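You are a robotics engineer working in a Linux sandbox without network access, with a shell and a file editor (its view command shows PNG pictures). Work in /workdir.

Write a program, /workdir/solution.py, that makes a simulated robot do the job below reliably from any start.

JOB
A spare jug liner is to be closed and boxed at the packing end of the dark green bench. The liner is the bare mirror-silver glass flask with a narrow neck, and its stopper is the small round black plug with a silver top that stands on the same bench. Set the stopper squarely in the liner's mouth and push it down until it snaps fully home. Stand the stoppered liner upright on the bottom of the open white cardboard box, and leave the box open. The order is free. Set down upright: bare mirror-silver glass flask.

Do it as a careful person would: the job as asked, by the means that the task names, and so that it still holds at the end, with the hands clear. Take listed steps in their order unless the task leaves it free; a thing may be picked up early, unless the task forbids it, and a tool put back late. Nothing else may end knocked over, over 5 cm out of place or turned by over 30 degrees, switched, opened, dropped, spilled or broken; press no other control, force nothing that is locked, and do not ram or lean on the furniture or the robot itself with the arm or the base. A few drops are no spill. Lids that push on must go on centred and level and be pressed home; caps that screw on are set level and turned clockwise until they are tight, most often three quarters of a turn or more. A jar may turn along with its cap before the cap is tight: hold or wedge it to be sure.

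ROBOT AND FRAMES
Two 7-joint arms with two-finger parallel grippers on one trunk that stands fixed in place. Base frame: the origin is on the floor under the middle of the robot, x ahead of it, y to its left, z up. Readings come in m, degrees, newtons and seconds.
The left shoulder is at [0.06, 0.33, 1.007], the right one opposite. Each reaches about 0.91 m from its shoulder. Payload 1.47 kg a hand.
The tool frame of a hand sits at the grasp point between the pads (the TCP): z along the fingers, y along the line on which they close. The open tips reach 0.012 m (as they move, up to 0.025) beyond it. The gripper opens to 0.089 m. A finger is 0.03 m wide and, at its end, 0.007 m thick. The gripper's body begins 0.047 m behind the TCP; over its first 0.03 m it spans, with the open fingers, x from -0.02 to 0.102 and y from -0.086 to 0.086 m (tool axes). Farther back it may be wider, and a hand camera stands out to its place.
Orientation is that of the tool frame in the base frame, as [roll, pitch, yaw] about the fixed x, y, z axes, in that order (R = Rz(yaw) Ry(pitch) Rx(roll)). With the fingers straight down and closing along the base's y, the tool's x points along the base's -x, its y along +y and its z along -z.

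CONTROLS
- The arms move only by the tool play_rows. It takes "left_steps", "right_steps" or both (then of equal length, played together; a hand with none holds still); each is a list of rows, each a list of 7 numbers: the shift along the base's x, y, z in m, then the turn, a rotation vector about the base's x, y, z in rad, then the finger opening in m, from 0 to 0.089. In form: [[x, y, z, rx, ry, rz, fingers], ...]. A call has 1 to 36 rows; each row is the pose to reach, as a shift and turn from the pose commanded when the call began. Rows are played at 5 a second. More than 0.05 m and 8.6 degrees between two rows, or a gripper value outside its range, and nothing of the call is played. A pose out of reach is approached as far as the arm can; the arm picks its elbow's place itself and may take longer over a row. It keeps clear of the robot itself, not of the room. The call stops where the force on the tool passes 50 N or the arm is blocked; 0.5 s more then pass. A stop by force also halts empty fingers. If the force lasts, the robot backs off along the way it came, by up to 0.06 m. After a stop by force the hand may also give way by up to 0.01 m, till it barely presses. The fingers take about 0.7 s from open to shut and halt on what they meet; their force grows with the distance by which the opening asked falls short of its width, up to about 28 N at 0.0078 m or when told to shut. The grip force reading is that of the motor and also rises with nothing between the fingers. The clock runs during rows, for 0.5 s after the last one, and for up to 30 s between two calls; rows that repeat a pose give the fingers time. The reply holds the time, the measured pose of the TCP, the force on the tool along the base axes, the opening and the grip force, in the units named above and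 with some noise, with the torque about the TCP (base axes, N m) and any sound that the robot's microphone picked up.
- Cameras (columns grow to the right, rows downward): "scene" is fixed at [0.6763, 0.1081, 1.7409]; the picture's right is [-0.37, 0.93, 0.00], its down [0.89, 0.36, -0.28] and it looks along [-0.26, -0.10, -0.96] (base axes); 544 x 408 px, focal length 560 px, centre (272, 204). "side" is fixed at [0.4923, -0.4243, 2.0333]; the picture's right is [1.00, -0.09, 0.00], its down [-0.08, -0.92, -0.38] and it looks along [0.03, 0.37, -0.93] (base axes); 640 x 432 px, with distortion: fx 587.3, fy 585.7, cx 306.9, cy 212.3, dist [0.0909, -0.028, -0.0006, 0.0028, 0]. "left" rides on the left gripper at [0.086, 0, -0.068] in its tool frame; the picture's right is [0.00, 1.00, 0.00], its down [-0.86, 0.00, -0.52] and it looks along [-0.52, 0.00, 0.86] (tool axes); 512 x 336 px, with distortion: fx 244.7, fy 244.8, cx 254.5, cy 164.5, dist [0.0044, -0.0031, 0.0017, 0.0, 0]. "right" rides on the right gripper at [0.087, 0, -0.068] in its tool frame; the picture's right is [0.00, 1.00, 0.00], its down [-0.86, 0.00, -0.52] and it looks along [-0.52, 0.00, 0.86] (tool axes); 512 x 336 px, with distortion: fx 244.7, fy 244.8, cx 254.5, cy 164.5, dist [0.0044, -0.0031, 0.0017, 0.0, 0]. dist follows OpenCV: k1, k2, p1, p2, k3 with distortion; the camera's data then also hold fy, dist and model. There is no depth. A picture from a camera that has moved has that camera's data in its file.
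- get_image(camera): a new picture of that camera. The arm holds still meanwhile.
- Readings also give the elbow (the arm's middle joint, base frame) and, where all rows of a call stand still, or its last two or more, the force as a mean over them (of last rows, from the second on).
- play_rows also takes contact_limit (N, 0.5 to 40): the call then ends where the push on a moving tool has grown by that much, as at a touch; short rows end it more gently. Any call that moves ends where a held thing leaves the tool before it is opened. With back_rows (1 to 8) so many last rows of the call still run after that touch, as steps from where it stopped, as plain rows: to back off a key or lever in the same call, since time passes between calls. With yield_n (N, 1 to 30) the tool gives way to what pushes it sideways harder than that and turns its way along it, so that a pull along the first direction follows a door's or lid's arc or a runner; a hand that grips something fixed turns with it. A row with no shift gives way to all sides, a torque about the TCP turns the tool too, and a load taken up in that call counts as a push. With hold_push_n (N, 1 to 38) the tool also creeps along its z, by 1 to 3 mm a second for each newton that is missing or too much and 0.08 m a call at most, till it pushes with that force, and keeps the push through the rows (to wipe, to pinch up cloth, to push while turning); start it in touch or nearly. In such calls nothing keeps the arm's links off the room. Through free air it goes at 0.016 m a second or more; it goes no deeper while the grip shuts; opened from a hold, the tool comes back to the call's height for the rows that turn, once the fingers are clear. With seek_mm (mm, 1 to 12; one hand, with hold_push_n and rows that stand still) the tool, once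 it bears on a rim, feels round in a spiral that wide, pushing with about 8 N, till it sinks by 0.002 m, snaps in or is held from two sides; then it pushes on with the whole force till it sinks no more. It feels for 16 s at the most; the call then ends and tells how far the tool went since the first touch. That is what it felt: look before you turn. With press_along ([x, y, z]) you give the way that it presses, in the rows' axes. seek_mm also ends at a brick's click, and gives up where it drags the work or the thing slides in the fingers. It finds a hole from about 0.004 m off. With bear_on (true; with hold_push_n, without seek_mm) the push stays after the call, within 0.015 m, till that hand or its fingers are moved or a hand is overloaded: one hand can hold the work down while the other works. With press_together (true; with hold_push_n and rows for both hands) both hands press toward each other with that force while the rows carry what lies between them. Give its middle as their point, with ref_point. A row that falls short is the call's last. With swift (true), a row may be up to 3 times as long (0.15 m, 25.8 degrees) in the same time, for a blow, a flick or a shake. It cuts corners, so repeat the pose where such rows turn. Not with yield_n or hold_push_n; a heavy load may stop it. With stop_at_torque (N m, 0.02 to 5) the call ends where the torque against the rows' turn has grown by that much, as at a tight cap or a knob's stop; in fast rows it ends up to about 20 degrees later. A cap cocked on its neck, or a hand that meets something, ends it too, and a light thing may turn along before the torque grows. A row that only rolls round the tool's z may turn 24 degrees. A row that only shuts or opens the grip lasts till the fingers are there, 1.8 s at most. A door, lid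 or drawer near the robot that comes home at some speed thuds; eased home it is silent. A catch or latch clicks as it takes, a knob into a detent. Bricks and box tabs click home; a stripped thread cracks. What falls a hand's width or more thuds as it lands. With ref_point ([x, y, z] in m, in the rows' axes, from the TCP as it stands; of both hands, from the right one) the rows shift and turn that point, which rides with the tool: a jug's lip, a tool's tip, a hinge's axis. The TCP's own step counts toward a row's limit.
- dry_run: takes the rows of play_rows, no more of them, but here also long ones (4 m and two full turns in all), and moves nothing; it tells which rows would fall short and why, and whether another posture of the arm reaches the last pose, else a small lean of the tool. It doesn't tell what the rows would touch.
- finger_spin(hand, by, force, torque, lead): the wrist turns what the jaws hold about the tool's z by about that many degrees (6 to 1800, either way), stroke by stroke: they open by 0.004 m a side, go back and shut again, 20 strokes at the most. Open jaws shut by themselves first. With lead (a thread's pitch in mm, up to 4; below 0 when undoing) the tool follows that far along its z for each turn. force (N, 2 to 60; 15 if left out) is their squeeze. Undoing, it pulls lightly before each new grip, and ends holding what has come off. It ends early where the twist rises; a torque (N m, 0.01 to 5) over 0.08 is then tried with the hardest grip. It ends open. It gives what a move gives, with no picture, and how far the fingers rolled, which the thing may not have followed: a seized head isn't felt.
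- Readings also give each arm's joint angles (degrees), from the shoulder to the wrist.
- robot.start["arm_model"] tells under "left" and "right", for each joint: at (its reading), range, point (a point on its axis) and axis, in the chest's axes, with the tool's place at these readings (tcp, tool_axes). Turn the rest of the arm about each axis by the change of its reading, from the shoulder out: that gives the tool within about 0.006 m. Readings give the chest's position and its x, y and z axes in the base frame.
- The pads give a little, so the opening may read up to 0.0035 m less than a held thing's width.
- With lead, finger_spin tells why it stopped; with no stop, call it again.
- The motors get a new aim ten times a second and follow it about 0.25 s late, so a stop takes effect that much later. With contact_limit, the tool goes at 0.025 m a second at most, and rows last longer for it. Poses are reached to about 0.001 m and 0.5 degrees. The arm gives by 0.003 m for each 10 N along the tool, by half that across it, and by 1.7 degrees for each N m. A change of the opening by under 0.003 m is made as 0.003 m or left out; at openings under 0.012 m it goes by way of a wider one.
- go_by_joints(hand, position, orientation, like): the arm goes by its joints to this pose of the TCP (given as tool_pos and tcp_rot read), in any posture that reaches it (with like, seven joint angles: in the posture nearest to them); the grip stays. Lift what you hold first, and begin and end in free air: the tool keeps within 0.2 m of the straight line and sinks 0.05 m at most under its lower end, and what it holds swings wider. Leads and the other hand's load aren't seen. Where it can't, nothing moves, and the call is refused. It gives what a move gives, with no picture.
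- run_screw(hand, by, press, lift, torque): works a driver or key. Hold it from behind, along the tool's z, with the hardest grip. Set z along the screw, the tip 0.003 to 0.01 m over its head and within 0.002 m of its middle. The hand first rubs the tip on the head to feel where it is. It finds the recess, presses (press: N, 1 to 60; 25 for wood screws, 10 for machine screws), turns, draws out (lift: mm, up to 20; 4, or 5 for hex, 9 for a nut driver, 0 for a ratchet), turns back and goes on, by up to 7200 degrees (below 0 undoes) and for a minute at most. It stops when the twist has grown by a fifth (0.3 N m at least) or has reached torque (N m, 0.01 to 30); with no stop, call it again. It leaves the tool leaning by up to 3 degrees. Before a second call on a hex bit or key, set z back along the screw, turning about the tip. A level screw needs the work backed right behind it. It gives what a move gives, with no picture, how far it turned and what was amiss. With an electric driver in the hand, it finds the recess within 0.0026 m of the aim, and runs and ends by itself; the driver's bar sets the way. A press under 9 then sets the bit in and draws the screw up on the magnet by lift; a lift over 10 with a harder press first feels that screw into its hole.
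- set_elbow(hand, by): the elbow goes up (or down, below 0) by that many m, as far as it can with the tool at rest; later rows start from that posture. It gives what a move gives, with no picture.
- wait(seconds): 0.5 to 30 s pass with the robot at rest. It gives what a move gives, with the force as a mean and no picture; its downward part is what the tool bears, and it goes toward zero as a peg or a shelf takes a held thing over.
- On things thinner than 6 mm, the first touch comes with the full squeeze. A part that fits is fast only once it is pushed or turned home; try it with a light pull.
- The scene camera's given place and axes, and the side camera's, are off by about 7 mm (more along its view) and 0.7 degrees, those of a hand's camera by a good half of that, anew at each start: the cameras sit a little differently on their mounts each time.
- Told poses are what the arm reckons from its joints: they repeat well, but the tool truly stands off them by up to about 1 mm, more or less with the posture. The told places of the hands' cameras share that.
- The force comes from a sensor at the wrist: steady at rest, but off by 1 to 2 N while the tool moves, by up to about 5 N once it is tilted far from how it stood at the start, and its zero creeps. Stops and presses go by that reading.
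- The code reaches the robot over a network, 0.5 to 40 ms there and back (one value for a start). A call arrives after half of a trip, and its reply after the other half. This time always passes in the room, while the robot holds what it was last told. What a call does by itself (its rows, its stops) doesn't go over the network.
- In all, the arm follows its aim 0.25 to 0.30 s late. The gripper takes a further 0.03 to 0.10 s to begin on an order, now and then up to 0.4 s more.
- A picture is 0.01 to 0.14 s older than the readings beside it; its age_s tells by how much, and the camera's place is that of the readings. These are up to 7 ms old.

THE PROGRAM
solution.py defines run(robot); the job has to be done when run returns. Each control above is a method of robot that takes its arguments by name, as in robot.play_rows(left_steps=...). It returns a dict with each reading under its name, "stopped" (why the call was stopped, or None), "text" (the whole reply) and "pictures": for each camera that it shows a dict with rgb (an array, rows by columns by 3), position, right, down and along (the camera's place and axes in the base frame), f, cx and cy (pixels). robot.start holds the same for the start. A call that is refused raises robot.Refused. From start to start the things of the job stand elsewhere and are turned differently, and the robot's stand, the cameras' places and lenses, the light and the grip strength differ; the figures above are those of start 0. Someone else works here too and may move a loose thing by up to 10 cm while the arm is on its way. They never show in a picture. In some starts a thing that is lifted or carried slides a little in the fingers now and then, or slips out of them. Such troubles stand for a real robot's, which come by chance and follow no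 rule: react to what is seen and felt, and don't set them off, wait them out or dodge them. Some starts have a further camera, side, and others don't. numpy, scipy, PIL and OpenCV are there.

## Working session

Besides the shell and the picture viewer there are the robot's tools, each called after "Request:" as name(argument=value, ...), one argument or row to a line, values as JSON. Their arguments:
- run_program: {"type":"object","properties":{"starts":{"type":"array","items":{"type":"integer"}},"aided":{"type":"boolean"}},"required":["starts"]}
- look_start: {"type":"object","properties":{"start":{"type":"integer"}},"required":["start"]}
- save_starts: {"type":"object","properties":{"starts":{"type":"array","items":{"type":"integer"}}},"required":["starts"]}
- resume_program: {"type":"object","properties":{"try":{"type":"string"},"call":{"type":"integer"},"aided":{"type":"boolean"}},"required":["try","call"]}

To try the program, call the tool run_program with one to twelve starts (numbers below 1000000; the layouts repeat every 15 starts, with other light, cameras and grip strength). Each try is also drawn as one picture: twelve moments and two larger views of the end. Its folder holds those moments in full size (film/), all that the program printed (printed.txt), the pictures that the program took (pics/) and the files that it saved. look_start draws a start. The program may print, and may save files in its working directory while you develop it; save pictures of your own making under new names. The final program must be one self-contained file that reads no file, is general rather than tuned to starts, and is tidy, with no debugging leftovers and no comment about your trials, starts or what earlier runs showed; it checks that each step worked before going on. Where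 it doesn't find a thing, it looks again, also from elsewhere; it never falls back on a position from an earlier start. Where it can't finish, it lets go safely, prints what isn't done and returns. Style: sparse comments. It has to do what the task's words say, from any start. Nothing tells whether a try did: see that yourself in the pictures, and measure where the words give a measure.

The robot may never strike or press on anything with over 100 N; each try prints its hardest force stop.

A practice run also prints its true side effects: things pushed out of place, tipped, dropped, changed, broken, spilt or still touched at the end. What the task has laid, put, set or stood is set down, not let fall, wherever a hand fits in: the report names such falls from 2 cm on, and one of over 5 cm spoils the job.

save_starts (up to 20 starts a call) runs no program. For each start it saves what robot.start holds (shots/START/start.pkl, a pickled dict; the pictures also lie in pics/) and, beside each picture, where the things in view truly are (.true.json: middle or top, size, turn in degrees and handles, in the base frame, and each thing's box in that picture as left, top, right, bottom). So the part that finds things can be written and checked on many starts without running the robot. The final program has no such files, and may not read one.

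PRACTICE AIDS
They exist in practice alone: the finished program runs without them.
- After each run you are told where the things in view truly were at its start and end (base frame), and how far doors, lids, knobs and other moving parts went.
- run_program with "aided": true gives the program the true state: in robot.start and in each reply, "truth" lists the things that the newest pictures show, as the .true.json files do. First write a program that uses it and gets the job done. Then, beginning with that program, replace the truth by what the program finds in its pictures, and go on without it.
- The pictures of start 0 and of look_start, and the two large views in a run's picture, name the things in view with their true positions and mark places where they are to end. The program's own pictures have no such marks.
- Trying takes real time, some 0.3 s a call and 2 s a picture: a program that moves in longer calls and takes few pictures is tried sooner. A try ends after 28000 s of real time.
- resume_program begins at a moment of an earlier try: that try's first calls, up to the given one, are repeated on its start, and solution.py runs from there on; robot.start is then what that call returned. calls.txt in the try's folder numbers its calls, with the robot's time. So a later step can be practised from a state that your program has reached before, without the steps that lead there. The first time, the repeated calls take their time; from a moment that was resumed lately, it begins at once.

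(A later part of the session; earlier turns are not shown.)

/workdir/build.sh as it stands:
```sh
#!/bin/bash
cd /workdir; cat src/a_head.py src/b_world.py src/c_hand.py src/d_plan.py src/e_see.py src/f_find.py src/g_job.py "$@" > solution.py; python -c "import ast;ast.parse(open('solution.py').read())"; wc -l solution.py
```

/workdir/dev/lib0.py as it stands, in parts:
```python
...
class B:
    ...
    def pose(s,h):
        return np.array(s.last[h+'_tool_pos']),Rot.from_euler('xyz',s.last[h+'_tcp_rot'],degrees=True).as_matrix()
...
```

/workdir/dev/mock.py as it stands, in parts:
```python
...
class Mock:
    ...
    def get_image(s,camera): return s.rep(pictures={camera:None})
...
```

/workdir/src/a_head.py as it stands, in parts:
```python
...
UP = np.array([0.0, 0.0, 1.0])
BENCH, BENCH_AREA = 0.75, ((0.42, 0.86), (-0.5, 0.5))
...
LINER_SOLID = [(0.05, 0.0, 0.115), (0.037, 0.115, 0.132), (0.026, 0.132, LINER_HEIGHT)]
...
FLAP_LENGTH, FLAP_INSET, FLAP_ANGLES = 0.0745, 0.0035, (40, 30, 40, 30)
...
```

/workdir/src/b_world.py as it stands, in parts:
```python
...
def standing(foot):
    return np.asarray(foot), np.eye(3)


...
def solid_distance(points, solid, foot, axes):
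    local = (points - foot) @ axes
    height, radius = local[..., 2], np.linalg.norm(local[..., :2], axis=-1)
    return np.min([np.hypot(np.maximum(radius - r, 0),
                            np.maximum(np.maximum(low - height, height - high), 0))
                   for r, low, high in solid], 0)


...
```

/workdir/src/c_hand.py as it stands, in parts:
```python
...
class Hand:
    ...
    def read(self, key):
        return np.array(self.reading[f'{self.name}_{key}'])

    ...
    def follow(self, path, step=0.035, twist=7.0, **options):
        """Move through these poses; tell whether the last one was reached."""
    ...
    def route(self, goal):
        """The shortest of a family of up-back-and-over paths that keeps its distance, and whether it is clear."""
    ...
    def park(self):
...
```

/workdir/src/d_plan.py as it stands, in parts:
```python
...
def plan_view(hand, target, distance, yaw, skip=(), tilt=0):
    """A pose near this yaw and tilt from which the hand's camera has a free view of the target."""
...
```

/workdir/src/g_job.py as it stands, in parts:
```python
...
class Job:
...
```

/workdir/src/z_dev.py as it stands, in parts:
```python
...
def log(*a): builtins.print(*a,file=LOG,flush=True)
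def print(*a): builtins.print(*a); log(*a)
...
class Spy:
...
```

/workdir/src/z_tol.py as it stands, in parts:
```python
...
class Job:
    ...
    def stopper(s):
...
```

View /workdir/dev/sheet_059b.png

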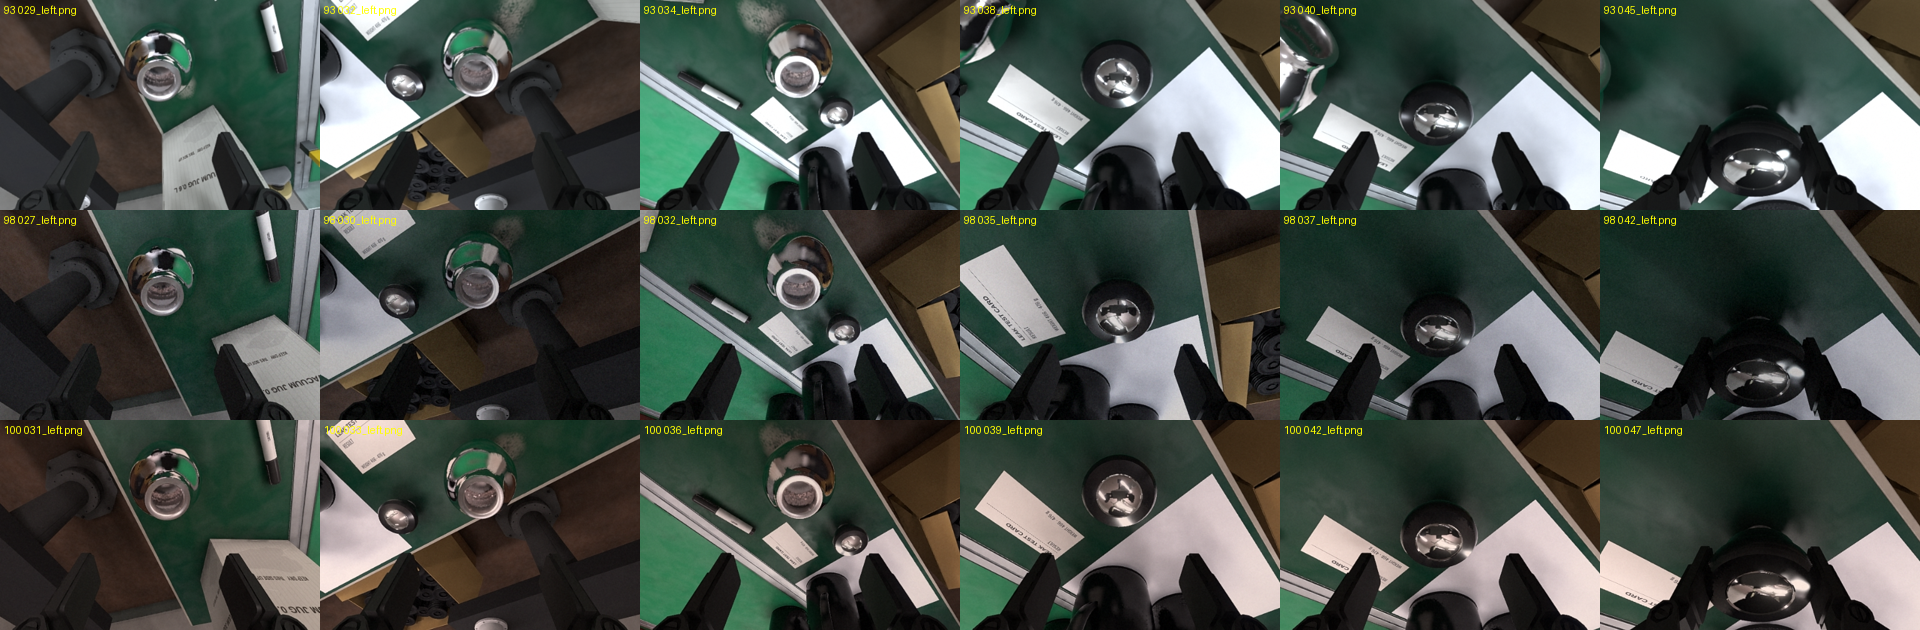

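```bash
cd /workdir; cat > src/z_step.py <<'E'


def run(robot):
    np.set_printoptions(precision=3, suppress=True, linewidth=200)
    job = Job(robot); w = job.world; hand = job.hands[0]
    def truth():
        T = {}
        for cam in ('side', 'left'):
            for t in robot.get_image(camera=cam)['truth']: T[t['name']] = t
        return T
    T = truth()
    w.liner = np.array([*T['bare glass liner']['centre'][:2], BENCH]); w.stopper = np.array([*T['jug stopper']['centre'][:2], BENCH])
    b = T['jug box']; w.box = np.array([*b['centre'][:2], b['yaw'], *FLAP_ANGLES]); w.edge = w.stopper[0] - 0.1
    print('liner', w.liner, 'stopper', w.stopper, 'pose', hand.pose)
    goal = plan_view(hand, w.stopper + 0.05 * UP, 0.15, hand.pose[3])
    path, clear = hand.route(goal)
    print(path, clear)
    corners = [hand.pose.copy(), *path]
    for a, b in zip(corners, corners[1:]):
        n = int(np.linalg.norm((b - a) * [1, 1, 1, 0.002, 0.002]) / 0.02) + 1
        if np.allclose(a, b): continue
        for p in np.linspace(a, b, n + 1)[1:]:
            hand.follow(p); t = truth().get('bare glass liner')
            body = hand.body()
            gap = (solid_distance(body[:, :3], LINER_SOLID, *standing(w.liner)) - body[:, 3]).min()
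            print(hand.reading['t'], hand.pose, 'gap', round(gap, 3), 'F', hand.read('force'), t and (t['centre'], t['tilt']))
E
./build.sh src/z_step.py
```

```text
1640 solution.py
```

Request:
resume_program(
  try="059_start98",
  call=26,
  aided=true,
)

```text
start 98: the program ran to its end; ended at 62 s after 32 calls; force stops 0; side effects: liner tipped; picture: runs/060_start98/film.png
truly, at the start (base frame, m): bare glass liner middle [0.583, 0.077, 0.825], turned 167.0 degrees; gift box top [0.729, -0.223, 0.753], turned 99.0 degrees; jug box back flap middle [0.641, -0.237, 1.002], turned to 25.0 degrees (shut -90.0, open 35.0); jug stopper middle [0.6, 0.24, 0.777], turned -90.0 degrees; jug box right flap middle [0.711, -0.108, 0.993], turned to 40.0 degrees (shut -90.0, open 40.0); vacuum jug middle [0.743, 0.366, 0.852], turned 70.0 degrees; jug box left flap middle [0.747, -0.338, 0.993], turned to 40.0 degrees (shut -90.0, open 40.0)
truly, at the end (base frame, m): bare glass liner middle [0.601, -0.016, 0.796], turned 150.0 degrees; gift box top [0.729, -0.223, 0.753], turned 99.0 degrees; jug stopper middle [0.6, 0.24, 0.777], turned -90.0 degrees; vacuum jug middle [0.743, 0.366, 0.852], turned 70.0 degrees; leak test card middle [0.73, 0.2, 0.75], turned -93.0 degrees; jug base middle [0.748, 0.381, 0.759], turned 70.0 degrees; packing paper middle [0.664, 0.49, 0.75], its own corners [[0.514, 0.67, 0.75], [0.514, 0.31, 0.75], [0.814, 0.31, 0.75], [0.814, 0.67, 0.75]], 100% lying open; vacuum jug middle [0.708, 0.515, 0.852], turned 125.0 degrees; marker pen middle [0.77, 0.04, 0.759], turned -80.0 degrees; jug base middle [0.698, 0.528, 0.759], turned 125.0 degrees; jug box back flap middle [0.641, -0.237, 1.002], turned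 to 25.0 degrees (shut -90.0, open 35.0); vacuum jug middle [0.951, 0.417, 0.855], turned 170.0 degrees; jug base middle [0.935, 0.42, 0.761], turned 170.0 degrees; jug box right flap middle [0.711, -0.108, 0.993], turned to 40.0 degrees (shut -90.0, open 40.0); vacuum jug middle [0.951, 0.568, 0.855], turned -170.0 degrees; jug box left flap middle [0.747, -0.338, 0.993], turned to 40.0 degrees (shut -90.0, open 40.0)
truly, parts that move: jug box back flap turns from -90 (shut) to 35 (open) degrees: 25 at the start, 25 to 25 on the way, 25 at the end; jug box right flap turns from -90 (shut) to 40 (open) degrees: 40 at the start, 40 to 40 on the way, 40 at the end; jug box left flap turns from -90 (shut) to 40 (open) degrees: 40 at the start, 40 to 40 on the way, 40 at the end; jug box front flap turns from -90 (shut) to 35 (open) degrees: 35 at the start, 35 to 35 on the way, 35 at the end
liner [0.583 0.077 0.75 ] stopper [0.6  0.24 0.75] pose [ 0.6    0.096  0.982 49.3    0.2  ]
[[ 0.6    0.096  0.982 49.3    0.2  ]
 [ 0.61   0.179  0.926 47.423  0.1  ]
 [ 0.61   0.179  0.926 47.423  0.1  ]
 [ 0.621  0.261  0.871 45.546  0.   ]
 [ 0.621  0.261  0.871 45.546  0.   ]] True
51.7 [ 0.602  0.113  0.97  48.925  0.18 ] gap 0.058 F [-0.1  0.   0. ] ([0.583, 0.077, 0.825], 0)
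52.9 [ 0.604  0.129  0.959 48.55   0.16 ] gap 0.05 F [-0.2  0.1 -0.1] ([0.583, 0.077, 0.825], 0)
54.0 [ 0.606  0.146  0.948 48.174  0.14 ] gap 0.045 F [-0.1 -0.1  0. ] ([0.642, 0.056, 0.824], 23)
55.2 [ 0.608  0.162  0.937 47.799  0.12 ] gap 0.047 F [-0.1  0.   0. ] ([0.601, -0.016, 0.796], 90)
56.4 [ 0.61   0.179  0.926 47.423  0.1  ] gap 0.052 F [-0.1  0.  -0.1] ([0.601, -0.016, 0.796], 90)
57.5 [ 0.612  0.195  0.915 47.048  0.08 ] gap 0.056 F [-0.1  0.   0. ] ([0.601, -0.016, 0.796], 90)
58.8 [ 0.614  0.212  0.904 46.673  0.06 ] gap 0.061 F [-0.4  0.  -0.2] ([0.601, -0.016, 0.796], 90)
60.0 [ 0.617  0.228  0.893 46.297  0.04 ] gap 0.072 F [-0.1  0.   0.1] ([0.601, -0.016, 0.796], 90)
61.1 [ 0.619  0.245  0.882 45.922  0.02 ] gap 0.079 F [-0.1  0.   0. ] ([0.601, -0.016, 0.796], 90)
62.2 [ 0.621  0.261  0.871 45.546  0.   ] gap 0.087 F [-0.1  0.   0.1] ([0.601, -0.016, 0.796], 90)
```

```bash
cd /workdir; ./build.sh; cmp solution.py old/final_b.py && echo same
```

```text
1614 solution.py
same
```

Request:
run_program(
  starts=[104,105,106,107,108,109,110,111,112,113,114,115],
)

```text
start 104: the program ran to its end; ended at 171 s after 94 calls; force stops 0; side effects: none; picture: runs/061_start104/film.png
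truly, at the start (base frame, m): bare glass liner middle [0.601, 0.069, 0.825], turned -100.0 degrees; gift box top [0.689, -0.237, 0.753], turned 180.0 degrees; jug box right flap middle [0.572, -0.237, 0.993], turned to 40.0 degrees (shut -90.0, open 40.0); jug box front flap middle [0.689, -0.143, 0.998], turned to 35.0 degrees (shut -90.0, open 35.0); jug box back flap middle [0.688, -0.326, 1.002], turned to 25.0 degrees (shut -90.0, open 35.0); jug box middle [0.689, -0.237, 0.859], turned 180.0 degrees; jug stopper middle [0.6, 0.19, 0.777], turned -90.0 degrees; jug box left flap middle [0.806, -0.238, 0.993], turned to 40.0 degrees (shut -90.0, open 40.0)
truly, at the end (base frame, m): bare glass liner middle [0.692, -0.238, 0.828], turned -53.0 degrees; gift box top [0.689, -0.237, 0.753], turned 180.0 degrees; jug box right flap middle [0.572, -0.237, 0.993], turned to 40.0 degrees (shut -90.0, open 40.0); jug box back flap middle [0.688, -0.326, 1.002], turned to 25.0 degrees (shut -90.0, open 35.0); jug box front flap middle [0.689, -0.143, 0.998], turned to 35.0 degrees (shut -90.0, open 35.0); jug stopper middle [0.691, -0.238, 0.919], turned -40.0 degrees
truly, parts that move: jug box right flap turns from -90 (shut) to 40 (open) degrees: 40 at the start, 40 to 40 on the way, 40 at the end; jug box front flap turns from -90 (shut) to 35 (open) degrees: 35 at the start, 35 to 35 on the way, 35 at the end; jug box back flap turns from -90 (shut) to 35 (open) degrees: 25 at the start, 25 to 25 on the way, 25 at the end; jug box left flap turns from -90 (shut) to 40 (open) degrees: 40 at the start, 40 to 40 on the way, 40 at the end
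Done: the stoppered liner stands upright in the open box.

start 105: the program ran to its end; ended at 293 s after 146 calls; force stops 0; side effects: none; picture: runs/061_start105/film.png
truly, at the start (base frame, m): bare glass liner middle [0.611, 0.119, 0.825], turned -22.0 degrees; gift box top [0.606, -0.138, 0.753], turned 128.0 degrees; jug box right flap middle [0.534, -0.047, 0.993], turned to 40.0 degrees (shut -90.0, open 40.0); jug box back flap middle [0.536, -0.193, 1.002], turned to 25.0 degrees (shut -90.0, open 35.0); jug box front flap middle [0.68, -0.08, 0.998], turned to 35.0 degrees (shut -90.0, open 35.0); jug stopper middle [0.6, 0.24, 0.777], turned -90.0 degrees; jug box left flap middle [0.678, -0.23, 0.993], turned to 40.0 degrees (shut -90.0, open 40.0); jug box middle [0.606, -0.138, 0.859], turned 128.0 degrees; silicone seal ring middle [0.748, 0.381, 0.922], turned -127.0 degrees; vacuum jug middle [0.743, 0.366, 0.852], turned 70.0 degrees; silicone seal ring middle [0.699, 0.528, 0.923], turned 50.0 degrees; vacuum jug's liner middle [0.748, 0.381, 0.844], turned -127.0 degrees
truly, at the end (base frame, m): bare glass liner middle [0.612, -0.138, 0.828], turned -89.0 degrees; gift box top [0.611, -0.139, 0.753], turned 126.0 degrees; jug box back flap middle [0.54, -0.192, 1.002], turned to 25.0 degrees (shut -90.0, open 35.0); jug box right flap middle [0.543, -0.047, 0.994], turned to 35.1 degrees (shut -90.0, open 40.0); jug box left flap middle [0.68, -0.233, 0.993], turned to 40.0 degrees (shut -90.0, open 40.0); jug stopper middle [0.612, -0.138, 0.919], turned 33.0 degrees
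truly, parts that move: jug box right flap turns from -90 (shut) to 40 (open) degrees: 40 at the start, 35.1 to 40 on the way, 35.1 at the end; jug box back flap turns from -90 (shut) to 35 (open) degrees: 25 at the start, 25 to 25 on the way, 25 at the end; jug box front flap turns from -90 (shut) to 35 (open) degrees: 35 at the start, 35 to 35 on the way, 35 at the end; jug box left flap turns from -90 (shut) to 40 (open) degrees: 40 at the start, 40 to 40 on the way, 40 at the end
Setback: a thing is not where it was seen before.
Done: the stoppered liner stands upright in the open box.

start 106: the program ran to its end; ended at 165 s after 92 calls; force stops 0; side effects: none; picture: runs/061_start106/film.png
truly, at the start (base frame, m): bare glass liner middle [0.608, 0.018, 0.825], turned -176.0 degrees; gift box top [0.693, -0.263, 0.753], turned -120.0 degrees; jug box front flap middle [0.611, -0.216, 0.998], turned to 35.0 degrees (shut -90.0, open 35.0); jug box right flap middle [0.635, -0.364, 0.993], turned to 40.0 degrees (shut -90.0, open 40.0); jug box left flap middle [0.751, -0.162, 0.993], turned to 40.0 degrees (shut -90.0, open 40.0); jug box middle [0.693, -0.263, 0.859], turned -120.0 degrees; jug stopper middle [0.6, 0.14, 0.777], turned -90.0 degrees; jug box back flap middle [0.77, -0.307, 1.002], turned to 25.0 degrees (shut -90.0, open 35.0)
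truly, at the end (base frame, m): bare glass liner middle [0.692, -0.265, 0.828], turned -172.0 degrees; jug box front flap middle [0.611, -0.216, 0.998], turned to 35.0 degrees (shut -90.0, open 35.0); jug box right flap middle [0.635, -0.364, 0.993], turned to 40.0 degrees (shut -90.0, open 40.0); jug stopper middle [0.692, -0.265, 0.919], turned -88.0 degrees; silicone seal ring middle [0.699, 0.428, 0.923], turned 50.0 degrees
truly, parts that move: jug box front flap turns from -90 (shut) to 35 (open) degrees: 35 at the start, 35 to 35 on the way, 35 at the end; jug box right flap turns from -90 (shut) to 40 (open) degrees: 40 at the start, 40 to 40 on the way, 40 at the end; jug box left flap turns from -90 (shut) to 40 (open) degrees: 40 at the start, 40 to 40 on the way, 40 at the end; jug box back flap turns from -90 (shut) to 35 (open) degrees: 25 at the start, 25 to 25 on the way, 25 at the end
Done: the stoppered liner stands upright in the open box.

start 107: the program ran to its end; ended at 167 s after 92 calls; force stops 0; side effects: none; picture: runs/061_start107/film.png
truly, at the start (base frame, m): bare glass liner middle [0.552, 0.036, 0.825], turned -81.0 degrees; gift box top [0.685, -0.228, 0.753], turned 160.0 degrees; jug box right flap middle [0.575, -0.189, 0.993], turned to 40.0 degrees (shut -90.0, open 40.0); jug stopper middle [0.6, 0.24, 0.777], turned -90.0 degrees; jug box back flap middle [0.655, -0.312, 1.002], turned to 25.0 degrees (shut -90.0, open 35.0); jug box front flap middle [0.717, -0.139, 0.998], turned to 35.0 degrees (shut -90.0, open 35.0); silicone seal ring middle [0.748, 0.381, 0.922], turned -127.0 degrees; vacuum jug middle [0.743, 0.366, 0.852], turned 70.0 degrees; jug box middle [0.685, -0.228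, 0.859], turned 160.0 degrees; vacuum jug's liner middle [0.748, 0.381, 0.844], turned -127.0 degrees; silicone seal ring middle [0.699, 0.528, 0.923], turned 50.0 degrees
truly, at the end (base frame, m): bare glass liner middle [0.682, -0.228, 0.828], turned 147.0 degrees; gift box top [0.685, -0.228, 0.753], turned 160.0 degrees; jug box right flap middle [0.575, -0.189, 0.993], turned to 40.0 degrees (shut -90.0, open 40.0); jug box back flap middle [0.655, -0.312, 1.002], turned to 25.0 degrees (shut -90.0, open 35.0); jug stopper middle [0.682, -0.228, 0.919], turned 131.0 degrees
truly, parts that move: jug box right flap turns from -90 (shut) to 40 (open) degrees: 40 at the start, 40 to 40 on the way, 40 at the end; jug box back flap turns from -90 (shut) to 35 (open) degrees: 25 at the start, 25 to 25 on the way, 25 at the end; jug box front flap turns from -90 (shut) to 35 (open) degrees: 35 at the start, 35 to 35 on the way, 35 at the end; jug box left flap turns from -90 (shut) to 40 (open) degrees: 40 at the start, 40 to 40 on the way, 40 at the end
Done: the stoppered liner stands upright in the open box.

start 108: the program ran to its end; ended at 184 s after 106 calls; force stops 0; side effects: none; picture: runs/061_start108/film.png
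truly, at the start (base frame, m): bare glass liner middle [0.576, 0.051, 0.825], turned -152.0 degrees; gift box top [0.596, -0.22, 0.753], turned -74.0 degrees; jug box front flap middle [0.505, -0.246, 0.998], turned to 35.0 degrees (shut -90.0, open 35.0); jug box left flap middle [0.564, -0.108, 0.993], turned to 40.0 degrees (shut -90.0, open 40.0); jug box back flap middle [0.681, -0.196, 1.002], turned to 25.0 degrees (shut -90.0, open 35.0); jug box right flap middle [0.628, -0.332, 0.993], turned to 40.0 degrees (shut -90.0, open 40.0); jug box middle [0.596, -0.22, 0.859], turned -74.0 degrees; jug stopper middle [0.6, 0.19, 0.777], turned -90.0 degrees; silicone seal ring middle [0.748, 0.331, 0.922], turned -127.0 degrees; vacuum jug middle [0.743, 0.316, 0.852], turned 70.0 degrees; silicone seal ring middle [0.699, 0.478, 0.923], turned 50.0 degrees; vacuum jug's liner middle [0.748, 0.331, 0.844], turned -127.0 degrees; vacuum jug middle [0.708, 0.465, 0.852], turned 125.0 degrees
truly, at the end (base frame, m): bare glass liner middle [0.597, -0.221, 0.828], turned -117.0 degrees; jug box front flap middle [0.506, -0.246, 0.998], turned to 35.0 degrees (shut -90.0, open 35.0); jug box right flap middle [0.628, -0.332, 0.993], turned to 40.0 degrees (shut -90.0, open 40.0); jug box left flap middle [0.564, -0.108, 0.993], turned to 40.0 degrees (shut -90.0, open 40.0); jug stopper middle [0.597, -0.221, 0.919], turned -68.0 degrees; jug box back flap middle [0.681, -0.196, 1.002], turned to 25.0 degrees (shut -90.0, open 35.0); jug box middle [0.596, -0.22, 0.859], turned -74.0 degrees
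truly, parts that move: jug box front flap turns from -90 (shut) to 35 (open) degrees: 35 at the start, 35 to 35 on the way, 35 at the end; jug box left flap turns from -90 (shut) to 40 (open) degrees: 40 at the start, 40 to 40 on the way, 40 at the end; jug box back flap turns from -90 (shut) to 35 (open) degrees: 25 at the start, 25 to 25 on the way, 25 at the end; jug box right flap turns from -90 (shut) to 40 (open) degrees: 40 at the start, 40 to 40 on the way, 40 at the end
Done: the stoppered liner stands upright in the open box.

start 109: the program ran to its end; ended at 181 s after 92 calls; force stops 0; side effects: none; picture: runs/061_start109/film.png
truly, at the start (base frame, m): bare glass liner middle [0.565, 0.014, 0.825], turned 3.0 degrees; gift box top [0.538, -0.24, 0.753], turned -70.0 degrees; jug box left flap middle [0.498, -0.13, 0.993], turned to 40.0 degrees (shut -90.0, open 40.0); jug box front flap middle [0.45, -0.272, 0.998], turned to 35.0 degrees (shut -90.0, open 35.0); jug box back flap middle [0.621, -0.21, 1.002], turned to 25.0 degrees (shut -90.0, open 35.0); jug box right flap middle [0.578, -0.35, 0.993], turned to 40.0 degrees (shut -90.0, open 40.0); jug box middle [0.538, -0.24, 0.859], turned -70.0 degrees; jug stopper middle [0.55, 0.19, 0.777], turned -90.0 degrees; silicone seal ring middle [0.698, 0.331, 0.922], turned -127.0 degrees
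truly, at the end (base frame, m): bare glass liner middle [0.538, -0.241, 0.828], turned 99.0 degrees; gift box top [0.538, -0.24, 0.753], turned -70.0 degrees; jug box front flap middle [0.45, -0.272, 0.998], turned to 35.0 degrees (shut -90.0, open 35.0); jug box right flap middle [0.578, -0.35, 0.993], turned to 40.0 degrees (shut -90.0, open 40.0); jug box left flap middle [0.498, -0.13, 0.993], turned to 40.0 degrees (shut -90.0, open 40.0); jug stopper middle [0.538, -0.241, 0.919], turned 5.0 degrees; jug box back flap middle [0.621, -0.209, 1.002], turned to 25.0 degrees (shut -90.0, open 35.0); jug box middle [0.538, -0.24, 0.859], turned -70.0 degrees; silicone seal ring middle [0.649, 0.478, 0.923], turned 50.0 degrees; silicone seal ring middle [0.698, 0.331, 0.922], turned -127.0 degrees
truly, parts that move: jug box left flap turns from -90 (shut) to 40 (open) degrees: 40 at the start, 40 to 40 on the way, 40 at the end; jug box front flap turns from -90 (shut) to 35 (open) degrees: 35 at the start, 35 to 35 on the way, 35 at the end; jug box back flap turns from -90 (shut) to 35 (open) degrees: 25 at the start, 25 to 25 on the way, 25 at the end; jug box right flap turns from -90 (shut) to 40 (open) degrees: 40 at the start, 40 to 40 on the way, 40 at the end
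Done: the stoppered liner stands upright in the open box.

start 110: the program ran to its end; ended at 164 s after 90 calls; force stops 0; side effects: none; picture: runs/061_start110/film.png
truly, at the start (base frame, m): bare glass liner middle [0.511, -0.023, 0.825], turned -88.0 degrees; gift box top [0.549, -0.223, 0.753], turned -61.0 degrees; jug box left flap middle [0.493, -0.121, 0.993], turned to 40.0 degrees (shut -90.0, open 40.0); jug box front flap middle [0.466, -0.268, 0.998], turned to 35.0 degrees (shut -90.0, open 35.0); jug box back flap middle [0.627, -0.181, 1.002], turned to 25.0 degrees (shut -90.0, open 35.0); jug box right flap middle [0.605, -0.325, 0.993], turned to 40.0 degrees (shut -90.0, open 40.0); jug box middle [0.549, -0.223, 0.859], turned -61.0 degrees; jug stopper middle [0.55, 0.14, 0.777], turned -90.0 degrees; silicone seal ring middle [0.698, 0.281, 0.922], turned -127.0 degrees; vacuum jug middle [0.693, 0.266, 0.852], turned 70.0 degrees; silicone seal ring middle [0.649, 0.428, 0.923], turned 50.0 degrees; vacuum jug's liner middle [0.698, 0.281, 0.844], turned -127.0 degrees
truly, at the end (base frame, m): bare glass liner middle [0.548, -0.222, 0.828], turned -170.0 degrees; jug box front flap middle [0.466, -0.268, 0.998], turned to 35.0 degrees (shut -90.0, open 35.0); jug box left flap middle [0.493, -0.121, 0.993], turned to 40.0 degrees (shut -90.0, open 40.0); jug box right flap middle [0.605, -0.325, 0.993], turned to 40.0 degrees (shut -90.0, open 40.0); jug stopper middle [0.548, -0.222, 0.919], turned 178.0 degrees; jug box back flap middle [0.627, -0.18, 1.002], turned to 25.0 degrees (shut -90.0, open 35.0); jug box middle [0.549, -0.223, 0.859], turned -61.0 degrees; silicone seal ring middle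 [0.649, 0.428, 0.923], turned 50.0 degrees; silicone seal ring middle [0.698, 0.281, 0.922], turned -127.0 degrees; vacuum jug middle [0.658, 0.415, 0.852], turned 125.0 degrees
truly, parts that move: jug box left flap turns from -90 (shut) to 40 (open) degrees: 40 at the start, 40 to 40 on the way, 40 at the end; jug box front flap turns from -90 (shut) to 35 (open) degrees: 35 at the start, 35 to 35 on the way, 35 at the end; jug box back flap turns from -90 (shut) to 35 (open) degrees: 25 at the start, 25 to 25 on the way, 25 at the end; jug box right flap turns from -90 (shut) to 40 (open) degrees: 40 at the start, 40 to 40 on the way, 40 at the end
Done: the stoppered liner stands upright in the open box.

start 111: the program ran to its end; ended at 321 s after 168 calls; force stops 0; side effects: none; picture: runs/061_start111/film.png
truly, at the start (base frame, m): bare glass liner middle [0.6, 0.027, 0.825], turned -144.0 degrees; gift box top [0.619, -0.216, 0.753], turned -67.0 degrees; jug box front flap middle [0.533, -0.254, 0.998], turned to 35.0 degrees (shut -90.0, open 35.0); jug box left flap middle [0.572, -0.109, 0.993], turned to 40.0 degrees (shut -90.0, open 40.0); jug box right flap middle [0.665, -0.323, 0.993], turned to 40.0 degrees (shut -90.0, open 40.0); jug box back flap middle [0.7, -0.181, 1.002], turned to 25.0 degrees (shut -90.0, open 35.0); jug stopper middle [0.55, 0.24, 0.777], turned -90.0 degrees; jug box middle [0.619, -0.216, 0.859], turned -67.0 degrees; silicone seal ring middle [0.698, 0.381, 0.922], turned -127.0 degrees; vacuum jug middle [0.693, 0.366, 0.852], turned 70.0 degrees; leak test card middle [0.68, 0.2, 0.75], turned -93.0 degrees; vacuum jug's liner middle [0.698, 0.381, 0.844], turned -127.0 degrees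; tape dispenser middle [0.67, -0.38, 0.786], turned 0.0 degrees; marker pen middle [0.72, 0.04, 0.759], turned -80.0 degrees; silicone seal ring middle [0.649, 0.528, 0.923], turned 50.0 degrees; jug base middle [0.698, 0.381, 0.759], turned 70.0 degrees
truly, at the end (base frame, m): bare glass liner middle [0.622, -0.221, 0.828], turned -81.0 degrees; gift box top [0.621, -0.221, 0.753], turned -69.0 degrees; jug box front flap middle [0.533, -0.256, 0.998], turned to 35.0 degrees (shut -90.0, open 35.0); jug box left flap middle [0.578, -0.113, 0.993], turned to 40.0 degrees (shut -90.0, open 40.0); jug box right flap middle [0.664, -0.33, 0.993], turned to 40.0 degrees (shut -90.0, open 40.0); jug stopper middle [0.622, -0.221, 0.919], turned 47.0 degrees; jug box back flap middle [0.703, -0.189, 1.002], turned to 25.0 degrees (shut -90.0, open 35.0); silicone seal ring middle [0.698, 0.381, 0.922], turned -127.0 degrees; jug box middle [0.621, -0.221, 0.859], turned -69.0 degrees; silicone seal ring middle [0.649, 0.528, 0.923], turned 50.0 degrees
truly, parts that move: jug box front flap turns from -90 (shut) to 35 (open) degrees: 35 at the start, 35 to 35 on the way, 35 at the end; jug box left flap turns from -90 (shut) to 40 (open) degrees: 40 at the start, 40 to 40 on the way, 40 at the end; jug box right flap turns from -90 (shut) to 40 (open) degrees: 40 at the start, 40 to 40 on the way, 40 at the end; jug box back flap turns from -90 (shut) to 35 (open) degrees: 25 at the start, 25 to 25 on the way, 25 at the end
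Setback: a thing is not where it was seen before.
Done: the stoppered liner stands upright in the open box.

start 112: the program ran to its end; ended at 171 s after 94 calls; force stops 0; side effects: none; picture: runs/061_start112/film.png
truly, at the start (base frame, m): bare glass liner middle [0.608, -0.06, 0.825], turned 50.0 degrees; gift box top [0.597, -0.315, 0.753], turned -14.0 degrees; jug box left flap middle [0.484, -0.287, 0.993], turned to 40.0 degrees (shut -90.0, open 40.0); jug box back flap middle [0.619, -0.229, 1.002], turned to 25.0 degrees (shut -90.0, open 35.0); jug box front flap middle [0.574, -0.406, 0.998], turned to 35.0 degrees (shut -90.0, open 35.0); jug box middle [0.597, -0.315, 0.859], turned -14.0 degrees; jug box right flap middle [0.71, -0.344, 0.993], turned to 40.0 degrees (shut -90.0, open 40.0); jug stopper middle [0.6, 0.14, 0.777], turned -90.0 degrees; silicone seal ring middle [0.748, 0.281, 0.922], turned -127.0 degrees
truly, at the end (base frame, m): bare glass liner middle [0.598, -0.314, 0.828], turned 41.0 degrees; gift box top [0.597, -0.315, 0.753], turned -14.0 degrees; jug box left flap middle [0.484, -0.287, 0.993], turned to 40.0 degrees (shut -90.0, open 40.0); jug box front flap middle [0.574, -0.406, 0.998], turned to 35.0 degrees (shut -90.0, open 35.0); jug box back flap middle [0.619, -0.229, 1.002], turned to 25.0 degrees (shut -90.0, open 35.0); jug stopper middle [0.598, -0.314, 0.919], turned -100.0 degrees; jug box middle [0.597, -0.315, 0.859], turned -14.0 degrees; jug box right flap middle [0.71, -0.344, 0.993], turned to 40.0 degrees (shut -90.0, open 40.0); silicone seal ring middle [0.699, 0.428, 0.923], turned 50.0 degrees
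truly, parts that move: jug box left flap turns from -90 (shut) to 40 (open) degrees: 40 at the start, 40 to 40 on the way, 40 at the end; jug box back flap turns from -90 (shut) to 35 (open) degrees: 25 at the start, 25 to 25 on the way, 25 at the end; jug box front flap turns from -90 (shut) to 35 (open) degrees: 35 at the start, 35 to 35 on the way, 35 at the end; jug box right flap turns from -90 (shut) to 40 (open) degrees: 40 at the start, 40 to 40 on the way, 40 at the end
Done: the stoppered liner stands upright in the open box.

start 113: the program ran to its end; ended at 256 s after 141 calls; force stops 0; side effects: none; picture: runs/061_start113/film.png
truly, at the start (base frame, m): bare glass liner middle [0.583, 0.077, 0.825], turned 167.0 degrees; gift box top [0.729, -0.223, 0.753], turned 99.0 degrees; jug box back flap middle [0.641, -0.237, 1.002], turned to 25.0 degrees (shut -90.0, open 35.0); jug box right flap middle [0.711, -0.108, 0.993], turned to 40.0 degrees (shut -90.0, open 40.0); jug stopper middle [0.6, 0.24, 0.777], turned -90.0 degrees
truly, at the end (base frame, m): bare glass liner middle [0.738, -0.222, 0.828], turned 168.0 degrees; gift box top [0.729, -0.223, 0.753], turned 99.0 degrees; jug box back flap middle [0.641, -0.237, 1.002], turned to 25.0 degrees (shut -90.0, open 35.0); jug box left flap middle [0.747, -0.338, 0.993], turned to 40.0 degrees (shut -90.0, open 40.0)
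truly, parts that move: jug box back flap turns from -90 (shut) to 35 (open) degrees: 25 at the start, 25 to 25 on the way, 25 at the end; jug box right flap turns from -90 (shut) to 40 (open) degrees: 40 at the start, 40 to 40 on the way, 40 at the end; jug box left flap turns from -90 (shut) to 40 (open) degrees: 40 at the start, 40 to 40 on the way, 40 at the end; jug box front flap turns from -90 (shut) to 35 (open) degrees: 35 at the start, 35 to 35 on the way, 35 at the end
Setback: a thing is not where it was seen before.
Done: the stoppered liner stands upright in the open box.

start 114: the program ran to its end; ended at 259 s after 135 calls; force stops 0; side effects: none; picture: runs/061_start114/film.png
truly, at the start (base frame, m): bare glass liner middle [0.553, 0.019, 0.825], turned -6.0 degrees; gift box top [0.675, -0.176, 0.753], turned -72.0 degrees; jug box front flap middle [0.585, -0.205, 0.998], turned to 35.0 degrees (shut -90.0, open 35.0); jug box left flap middle [0.639, -0.065, 0.993], turned to 40.0 degrees (shut -90.0, open 40.0); jug stopper middle [0.6, 0.24, 0.777], turned -90.0 degrees; jug box right flap middle [0.711, -0.287, 0.993], turned to 40.0 degrees (shut -90.0, open 40.0); silicone seal ring middle [0.748, 0.381, 0.922], turned -127.0 degrees; jug box back flap middle [0.759, -0.149, 1.002], turned to 25.0 degrees (shut -90.0, open 35.0); jug box middle [0.675, -0.176, 0.859], turned -72.0 degrees; vacuum jug middle [0.743, 0.366, 0.852], turned 70.0 degrees
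truly, at the end (base frame, m): bare glass liner middle [0.674, -0.178, 0.828], turned -81.0 degrees; gift box top [0.675, -0.176, 0.753], turned -72.0 degrees; jug box front flap middle [0.585, -0.205, 0.998], turned to 35.0 degrees (shut -90.0, open 35.0); jug box right flap middle [0.711, -0.287, 0.993], turned to 40.0 degrees (shut -90.0, open 40.0); jug box left flap middle [0.639, -0.065, 0.993], turned to 40.0 degrees (shut -90.0, open 40.0); jug stopper middle [0.674, -0.178, 0.919], turned -149.0 degrees
truly, parts that move: jug box front flap turns from -90 (shut) to 35 (open) degrees: 35 at the start, 35 to 35 on the way, 35 at the end; jug box left flap turns from -90 (shut) to 40 (open) degrees: 40 at the start, 40 to 40 on the way, 40 at the end; jug box right flap turns from -90 (shut) to 40 (open) degrees: 40 at the start, 40 to 40 on the way, 40 at the end; jug box back flap turns from -90 (shut) to 35 (open) degrees: 25 at the start, 25 to 25 on the way, 25 at the end
Setback: a thing is not where it was seen before.
Done: the stoppered liner stands upright in the open box.

start 115: the program ran to its end; ended at 163 s after 91 calls; force stops 0; side effects: none; picture: runs/061_start115/film.png
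truly, at the start (base frame, m): bare glass liner middle [0.592, 0.069, 0.825], turned -108.0 degrees; gift box top [0.702, -0.226, 0.753], turned -22.0 degrees; jug box left flap middle [0.594, -0.183, 0.993], turned to 40.0 degrees (shut -90.0, open 40.0); jug stopper middle [0.6, 0.24, 0.777], turned -90.0 degrees; jug box front flap middle [0.667, -0.314, 0.998], turned to 35.0 degrees (shut -90.0, open 35.0); jug box back flap middle [0.735, -0.144, 1.002], turned to 25.0 degrees (shut -90.0, open 35.0); silicone seal ring middle [0.748, 0.381, 0.922], turned -127.0 degrees; vacuum jug middle [0.743, 0.366, 0.852], turned 70.0 degrees
truly, at the end (base frame, m): bare glass liner middle [0.701, -0.226, 0.828], turned 180.0 degrees; gift box top [0.702, -0.226, 0.753], turned -22.0 degrees; jug box left flap middle [0.594, -0.183, 0.993], turned to 40.0 degrees (shut -90.0, open 40.0); jug box front flap middle [0.667, -0.314, 0.998], turned to 35.0 degrees (shut -90.0, open 35.0); jug stopper middle [0.701, -0.226, 0.919], turned -165.0 degrees
truly, parts that move: jug box left flap turns from -90 (shut) to 40 (open) degrees: 40 at the start, 40 to 40 on the way, 40 at the end; jug box front flap turns from -90 (shut) to 35 (open) degrees: 35 at the start, 35 to 35 on the way, 35 at the end; jug box back flap turns from -90 (shut) to 35 (open) degrees: 25 at the start, 25 to 25 on the way, 25 at the end; jug box right flap turns from -90 (shut) to 40 (open) degrees: 40 at the start, 40 to 40 on the way, 40 at the end
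Done: the stoppered liner stands upright in the open box.
```

```bash
cd /workdir; python - <<'E'
from PIL import Image
out=Image.new('RGB',(1280,1200))
for i,s in enumerate((105,111)):
    out.paste(Image.open(f'runs/061_start{s}/film.png').crop((0,0,1280,600)),(0,600*i))
out.save('dev/sheet_061.png')
E
awk '{printf "%s:%s:%s ", $1,$2,substr($4,1,4)}' runs/061_start105/calls.txt | cut -c1-2600
```

```text
1:1.1:wait 2:3.1:play 3:4.3:wait 4:5.7:play 5:6.7:set_ 6:9.8:play 7:12.8:play 8:12.9:get_ 9:12.9:get_ 10:15.6:play 11:15.7:get_ 12:17.9:play 13:17.9:get_ 14:20.7:play 15:23.9:play 16:23.9:get_ 17:26.1:play 18:26.2:get_ 19:28.6:play 20:38.1:play 21:41.5:play 22:41.5:get_ 23:45.6:play 24:45.7:get_ 25:50.4:play 26:50.4:get_ 27:55.2:play 28:59.4:play 29:59.4:get_ 30:61.2:play 31:61.2:get_ 32:62.5:wait 33:65.1:play 34:66.9:play 35:66.9:get_ 36:68.7:play 37:69.8:wait 38:74.0:play 39:74.1:get_ 40:75.3:wait 41:77.5:play 42:78.7:wait 43:83.8:play 44:88.6:play 45:88.6:get_ 46:88.7:get_ 47:91.9:play 48:91.9:get_ 49:94.1:play 50:94.2:get_ 51:96.6:play 52:102.7:play 53:105.8:play 54:107.4:play 55:109.5:play 56:111.0:play 57:111.1:get_ 58:118.8:play 59:118.8:get_ 60:121.1:play 61:121.1:get_ 62:124.6:play 63:124.6:get_ 64:130.3:play 65:134.9:play 66:134.9:dry_ 67:136.4:play 68:139.2:play 69:140.9:play 70:145.9:play 71:150.5:play 72:151.9:play 73:153.5:play 74:155.0:play 75:157.2:play 76:163.3:play 77:164.8:play 78:166.2:set_ 79:169.8:play 80:169.8:get_ 81:171.5:set_ 82:173.7:play 83:173.7:get_ 84:175.7:play 85:175.7:get_ 86:177.3:wait 87:179.9:play 88:181.7:play 89:181.7:get_ 90:183.8:play 91:184.9:wait 92:189.0:play 93:189.0:get_ 94:191.1:play 95:191.1:get_ 96:193.0:play 97:193.0:get_ 98:194.2:play 99:195.2:play 100:197.9:play 101:199.0:wait 102:200.2:play 103:201.4:play 104:202.5:play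 105:203.7:play 106:204.8:play 107:206.0:play 108:207.2:play 109:208.7:play 110:210.9:play 111:215.9:play 112:221.9:play 113:222.0:get_ 114:223.4:set_ 115:227.4:play 116:227.4:get_ 117:228.5:set_ 118:232.7:play 119:232.8:get_ 120:234.0:set_ 121:237.3:play 122:237.4:get_ 123:245.4:play 124:245.4:get_ 125:247.9:play 126:248.0:get_ 127:249.3:wait 128:251.9:play 129:253.7:play 130:253.7:get_ 131:255.6:play 132:256.8:wait 133:263.8:play 134:263.9:get_ 135:265.3:play 136:274.8:play 137:274.9:get_ 138:278.5:play 139:280.1:play 140:282.2:play 141:284.0:play 142:284.0:get_ 143:285.5:wait 144:286.6:wait 145:288.6:play 146:292.7:play 
```

View /workdir/dev/sheet_061.png

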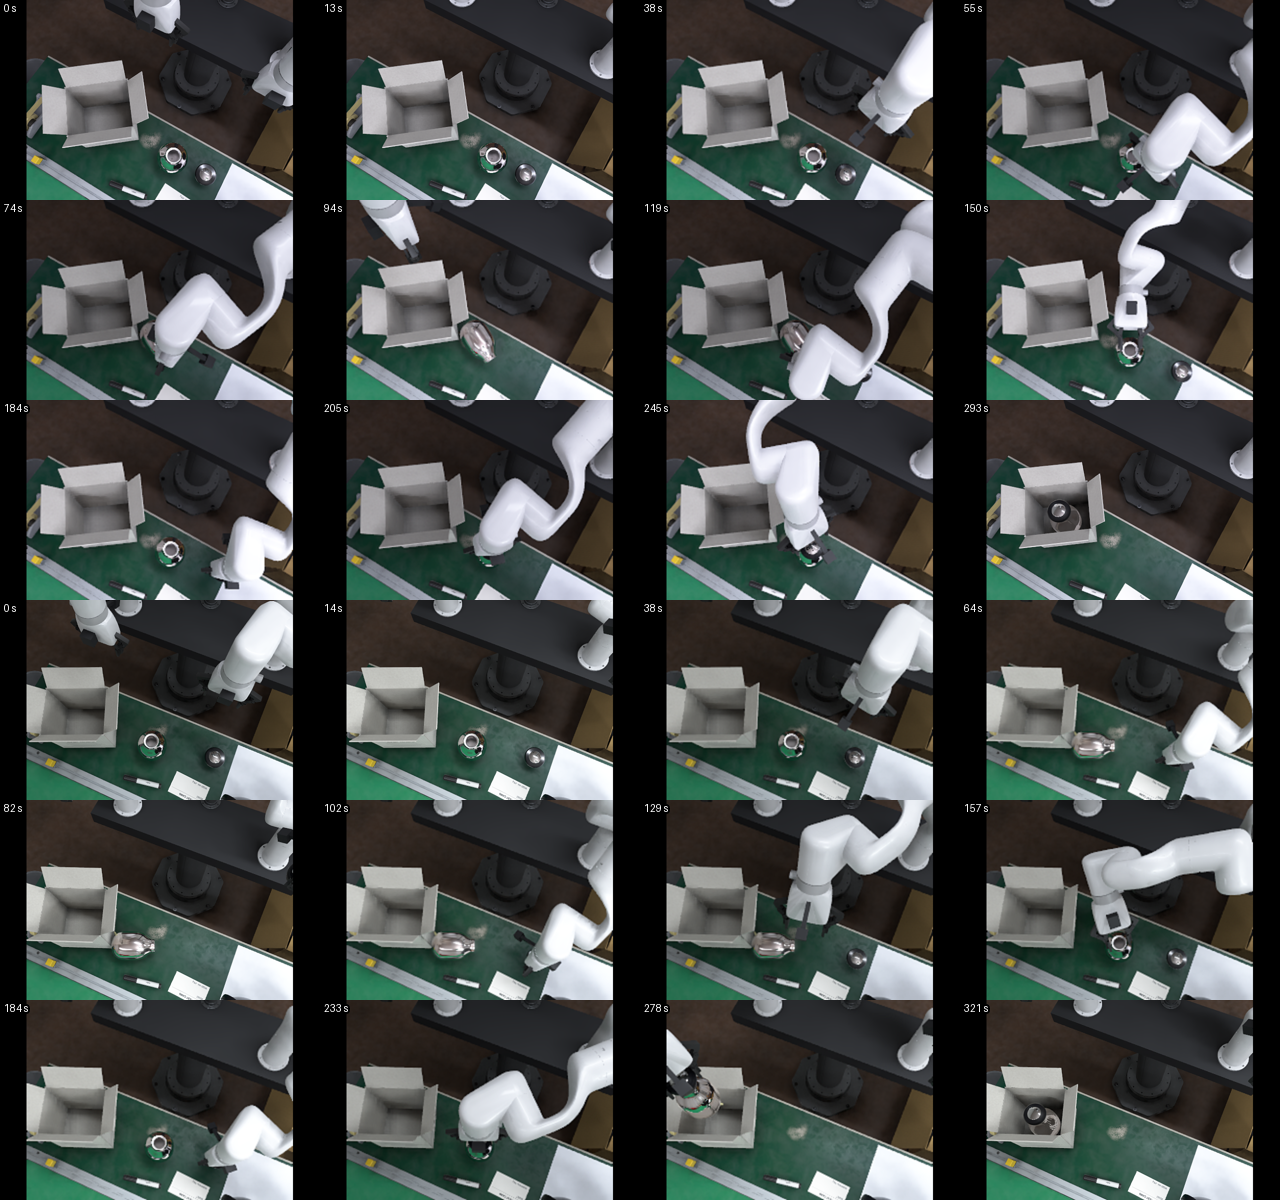

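```bash
cd /workdir; python - <<'E'
import cv2,glob,numpy as np
for s,(x0,y0,x1,y1) in ((105,(20,110,250,310)),(111,(0,120,200,310)),(102,(10,50,220,260))):
    fs=sorted(glob.glob(f'runs/0*_start{s}/film/*.png'))
    ims=[cv2.imread(f,0).astype(np.float32) for f in fs]
    print(s,ims[0].shape)
    ref=ims[1]
    pts=cv2.goodFeaturesToTrack(ref[y0:y1,x0:x1].astype(np.uint8),40,0.02,8)+np.array([x0,y0],np.float32)
    for f,im in zip(fs,ims):
        p,st,err=cv2.calcOpticalFlowPyrLK(ref.astype(np.uint8),im.astype(np.uint8),pts,None,winSize=(11,11),maxLevel=1)
        d=np.linalg.norm((p-pts)[:,0],axis=1); ok=(st[:,0]==1)&(err[:,0]<12)
        print('  ',f.split('/')[-1],ok.sum(),np.round(np.percentile(d[ok],[50,80]),2))
E
```

```text
105 (400, 640)
   00_0s.png 32 [0.09 0.15]
   01_13s.png 32 [0. 0.]
   02_38s.png 26 [0.31 0.61]
   03_55s.png 10 [0.51 0.77]
   04_74s.png 4 [0.83 4.07]
   05_94s.png 19 [0.31 0.58]
   06_119s.png 4 [0.74 3.23]
   07_150s.png 25 [0.3  0.62]
   08_184s.png 24 [0.58 1.83]
   09_205s.png 4 [0.75 3.27]
   10_245s.png 24 [0.62 1.89]
   11_293s.png 31 [0.24 3.85]
111 (400, 640)
   00_0s.png 6 [0.33 0.46]
   01_14s.png 18 [0. 0.]
   02_38s.png 3 [0.9  0.91]
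   03_64s.png 9 [0.73 2.17]
   04_82s.png 15 [1.99 2.92]
   05_102s.png 9 [0.77 2.15]
   06_129s.png 1 [1.04 1.04]
   07_157s.png 1 [1.03 1.03]
   08_184s.png 13 [2.27 3.14]
   09_233s.png 1 [1.1 1.1]
   10_278s.png 3 [0.44 4.99]
   11_321s.png 14 [2.23 2.88]
102 (400, 640)
   00_0s.png 35 [0.12 0.2 ]
   01_14s.png 35 [0. 0.]
   02_42s.png 24 [0.28 0.74]
   03_58s.png 35 [0.83 1.64]
   04_83s.png 4 [2.27 5.25]
   05_103s.png 4 [2.18 5.15]
   06_120s.png 21 [0.55 1.09]
   07_156s.png 22 [0.83 1.18]
   08_185s.png 4 [2.62 5.68]
   09_219s.png 4 [2.33 5.34]
   10_261s.png 12 [0.93 1.68]
   11_302s.png 34 [0.72 1.62]
```

```bash
cd /workdir; cat > src/z_watch.py <<'E'

_old_note = Spy.note
def _note(s, r, name, k):
    _old_note(s, r, name, k)
    if name in ('play_rows', 'set_elbow') and getattr(s, 'watch', False):
        T = {t['name']: t for t in s.r.get_image(camera='side').get('truth', [])}
        b, f = T.get('jug box'), T.get('jug box right flap')
        log('WATCH', s.n, s.last['t'], traceback.extract_stack()[-6].name, traceback.extract_stack()[-7].name, b and (b['centre'], b['yaw']), f and f['centre'], 'R', s.last['right_tool_pos'], s.last['right_tcp_rot'], s.last['right_elbow'], s.last['right_joint angles'], s.last['right_force'])
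Spy.note = _note
_old_up = Job.stand_liner_up
def _up(self):
    SPY.watch = True
    _old_up(self)
    for h in self.hands: h.park()
    raise SystemExit
Job.stand_liner_up = _up
_run2 = run
def run(robot):
    try: _run2(robot)
    except SystemExit: pass
E
./build.sh src/z_dev.py src/z_watch.py
```

```text
1709 solution.py
```

Request:
resume_program(
  try="061_start105",
  call=57,
  aided=true,
)

```text
start 105: the program ran to its end; ended at 207 s after 72 calls; force stops 0; side effects: none; picture: runs/062_start105/film.png
truly, at the start (base frame, m): bare glass liner middle [0.611, 0.119, 0.825], turned -22.0 degrees; gift box top [0.606, -0.138, 0.753], turned 128.0 degrees; jug box right flap middle [0.534, -0.047, 0.993], turned to 40.0 degrees (shut -90.0, open 40.0); jug box back flap middle [0.536, -0.193, 1.002], turned to 25.0 degrees (shut -90.0, open 35.0); jug box front flap middle [0.68, -0.08, 0.998], turned to 35.0 degrees (shut -90.0, open 35.0); jug stopper middle [0.6, 0.24, 0.777], turned -90.0 degrees; jug box left flap middle [0.678, -0.23, 0.993], turned to 40.0 degrees (shut -90.0, open 40.0); jug box middle [0.606, -0.138, 0.859], turned 128.0 degrees; silicone seal ring middle [0.748, 0.381, 0.922], turned -127.0 degrees; vacuum jug middle [0.743, 0.366, 0.852], turned 70.0 degrees; silicone seal ring middle [0.699, 0.528, 0.923], turned 50.0 degrees; vacuum jug's liner middle [0.748, 0.381, 0.844], turned -127.0 degrees
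truly, at the end (base frame, m): bare glass liner middle [0.599, 0.104, 0.825], turned -39.0 degrees; gift box top [0.615, -0.141, 0.753], turned 125.0 degrees; jug box back flap middle [0.542, -0.192, 1.002], turned to 25.0 degrees (shut -90.0, open 35.0); jug box right flap middle [0.549, -0.047, 0.994], turned to 36.5 degrees (shut -90.0, open 40.0); jug box left flap middle [0.682, -0.237, 0.993], turned to 40.0 degrees (shut -90.0, open 40.0); jug stopper middle [0.565, 0.282, 0.777], turned 70.0 degrees
truly, parts that move: jug box right flap turns from -90 (shut) to 40 (open) degrees: 40 at the start, 36.5 to 40 on the way, 36.5 at the end; jug box back flap turns from -90 (shut) to 35 (open) degrees: 25 at the start, 25 to 25 on the way, 25 at the end; jug box front flap turns from -90 (shut) to 35 (open) degrees: 35 at the start, 35 to 35 on the way, 35 at the end; jug box left flap turns from -90 (shut) to 40 (open) degrees: 40 at the start, 40 to 40 on the way, 40 at the end
```

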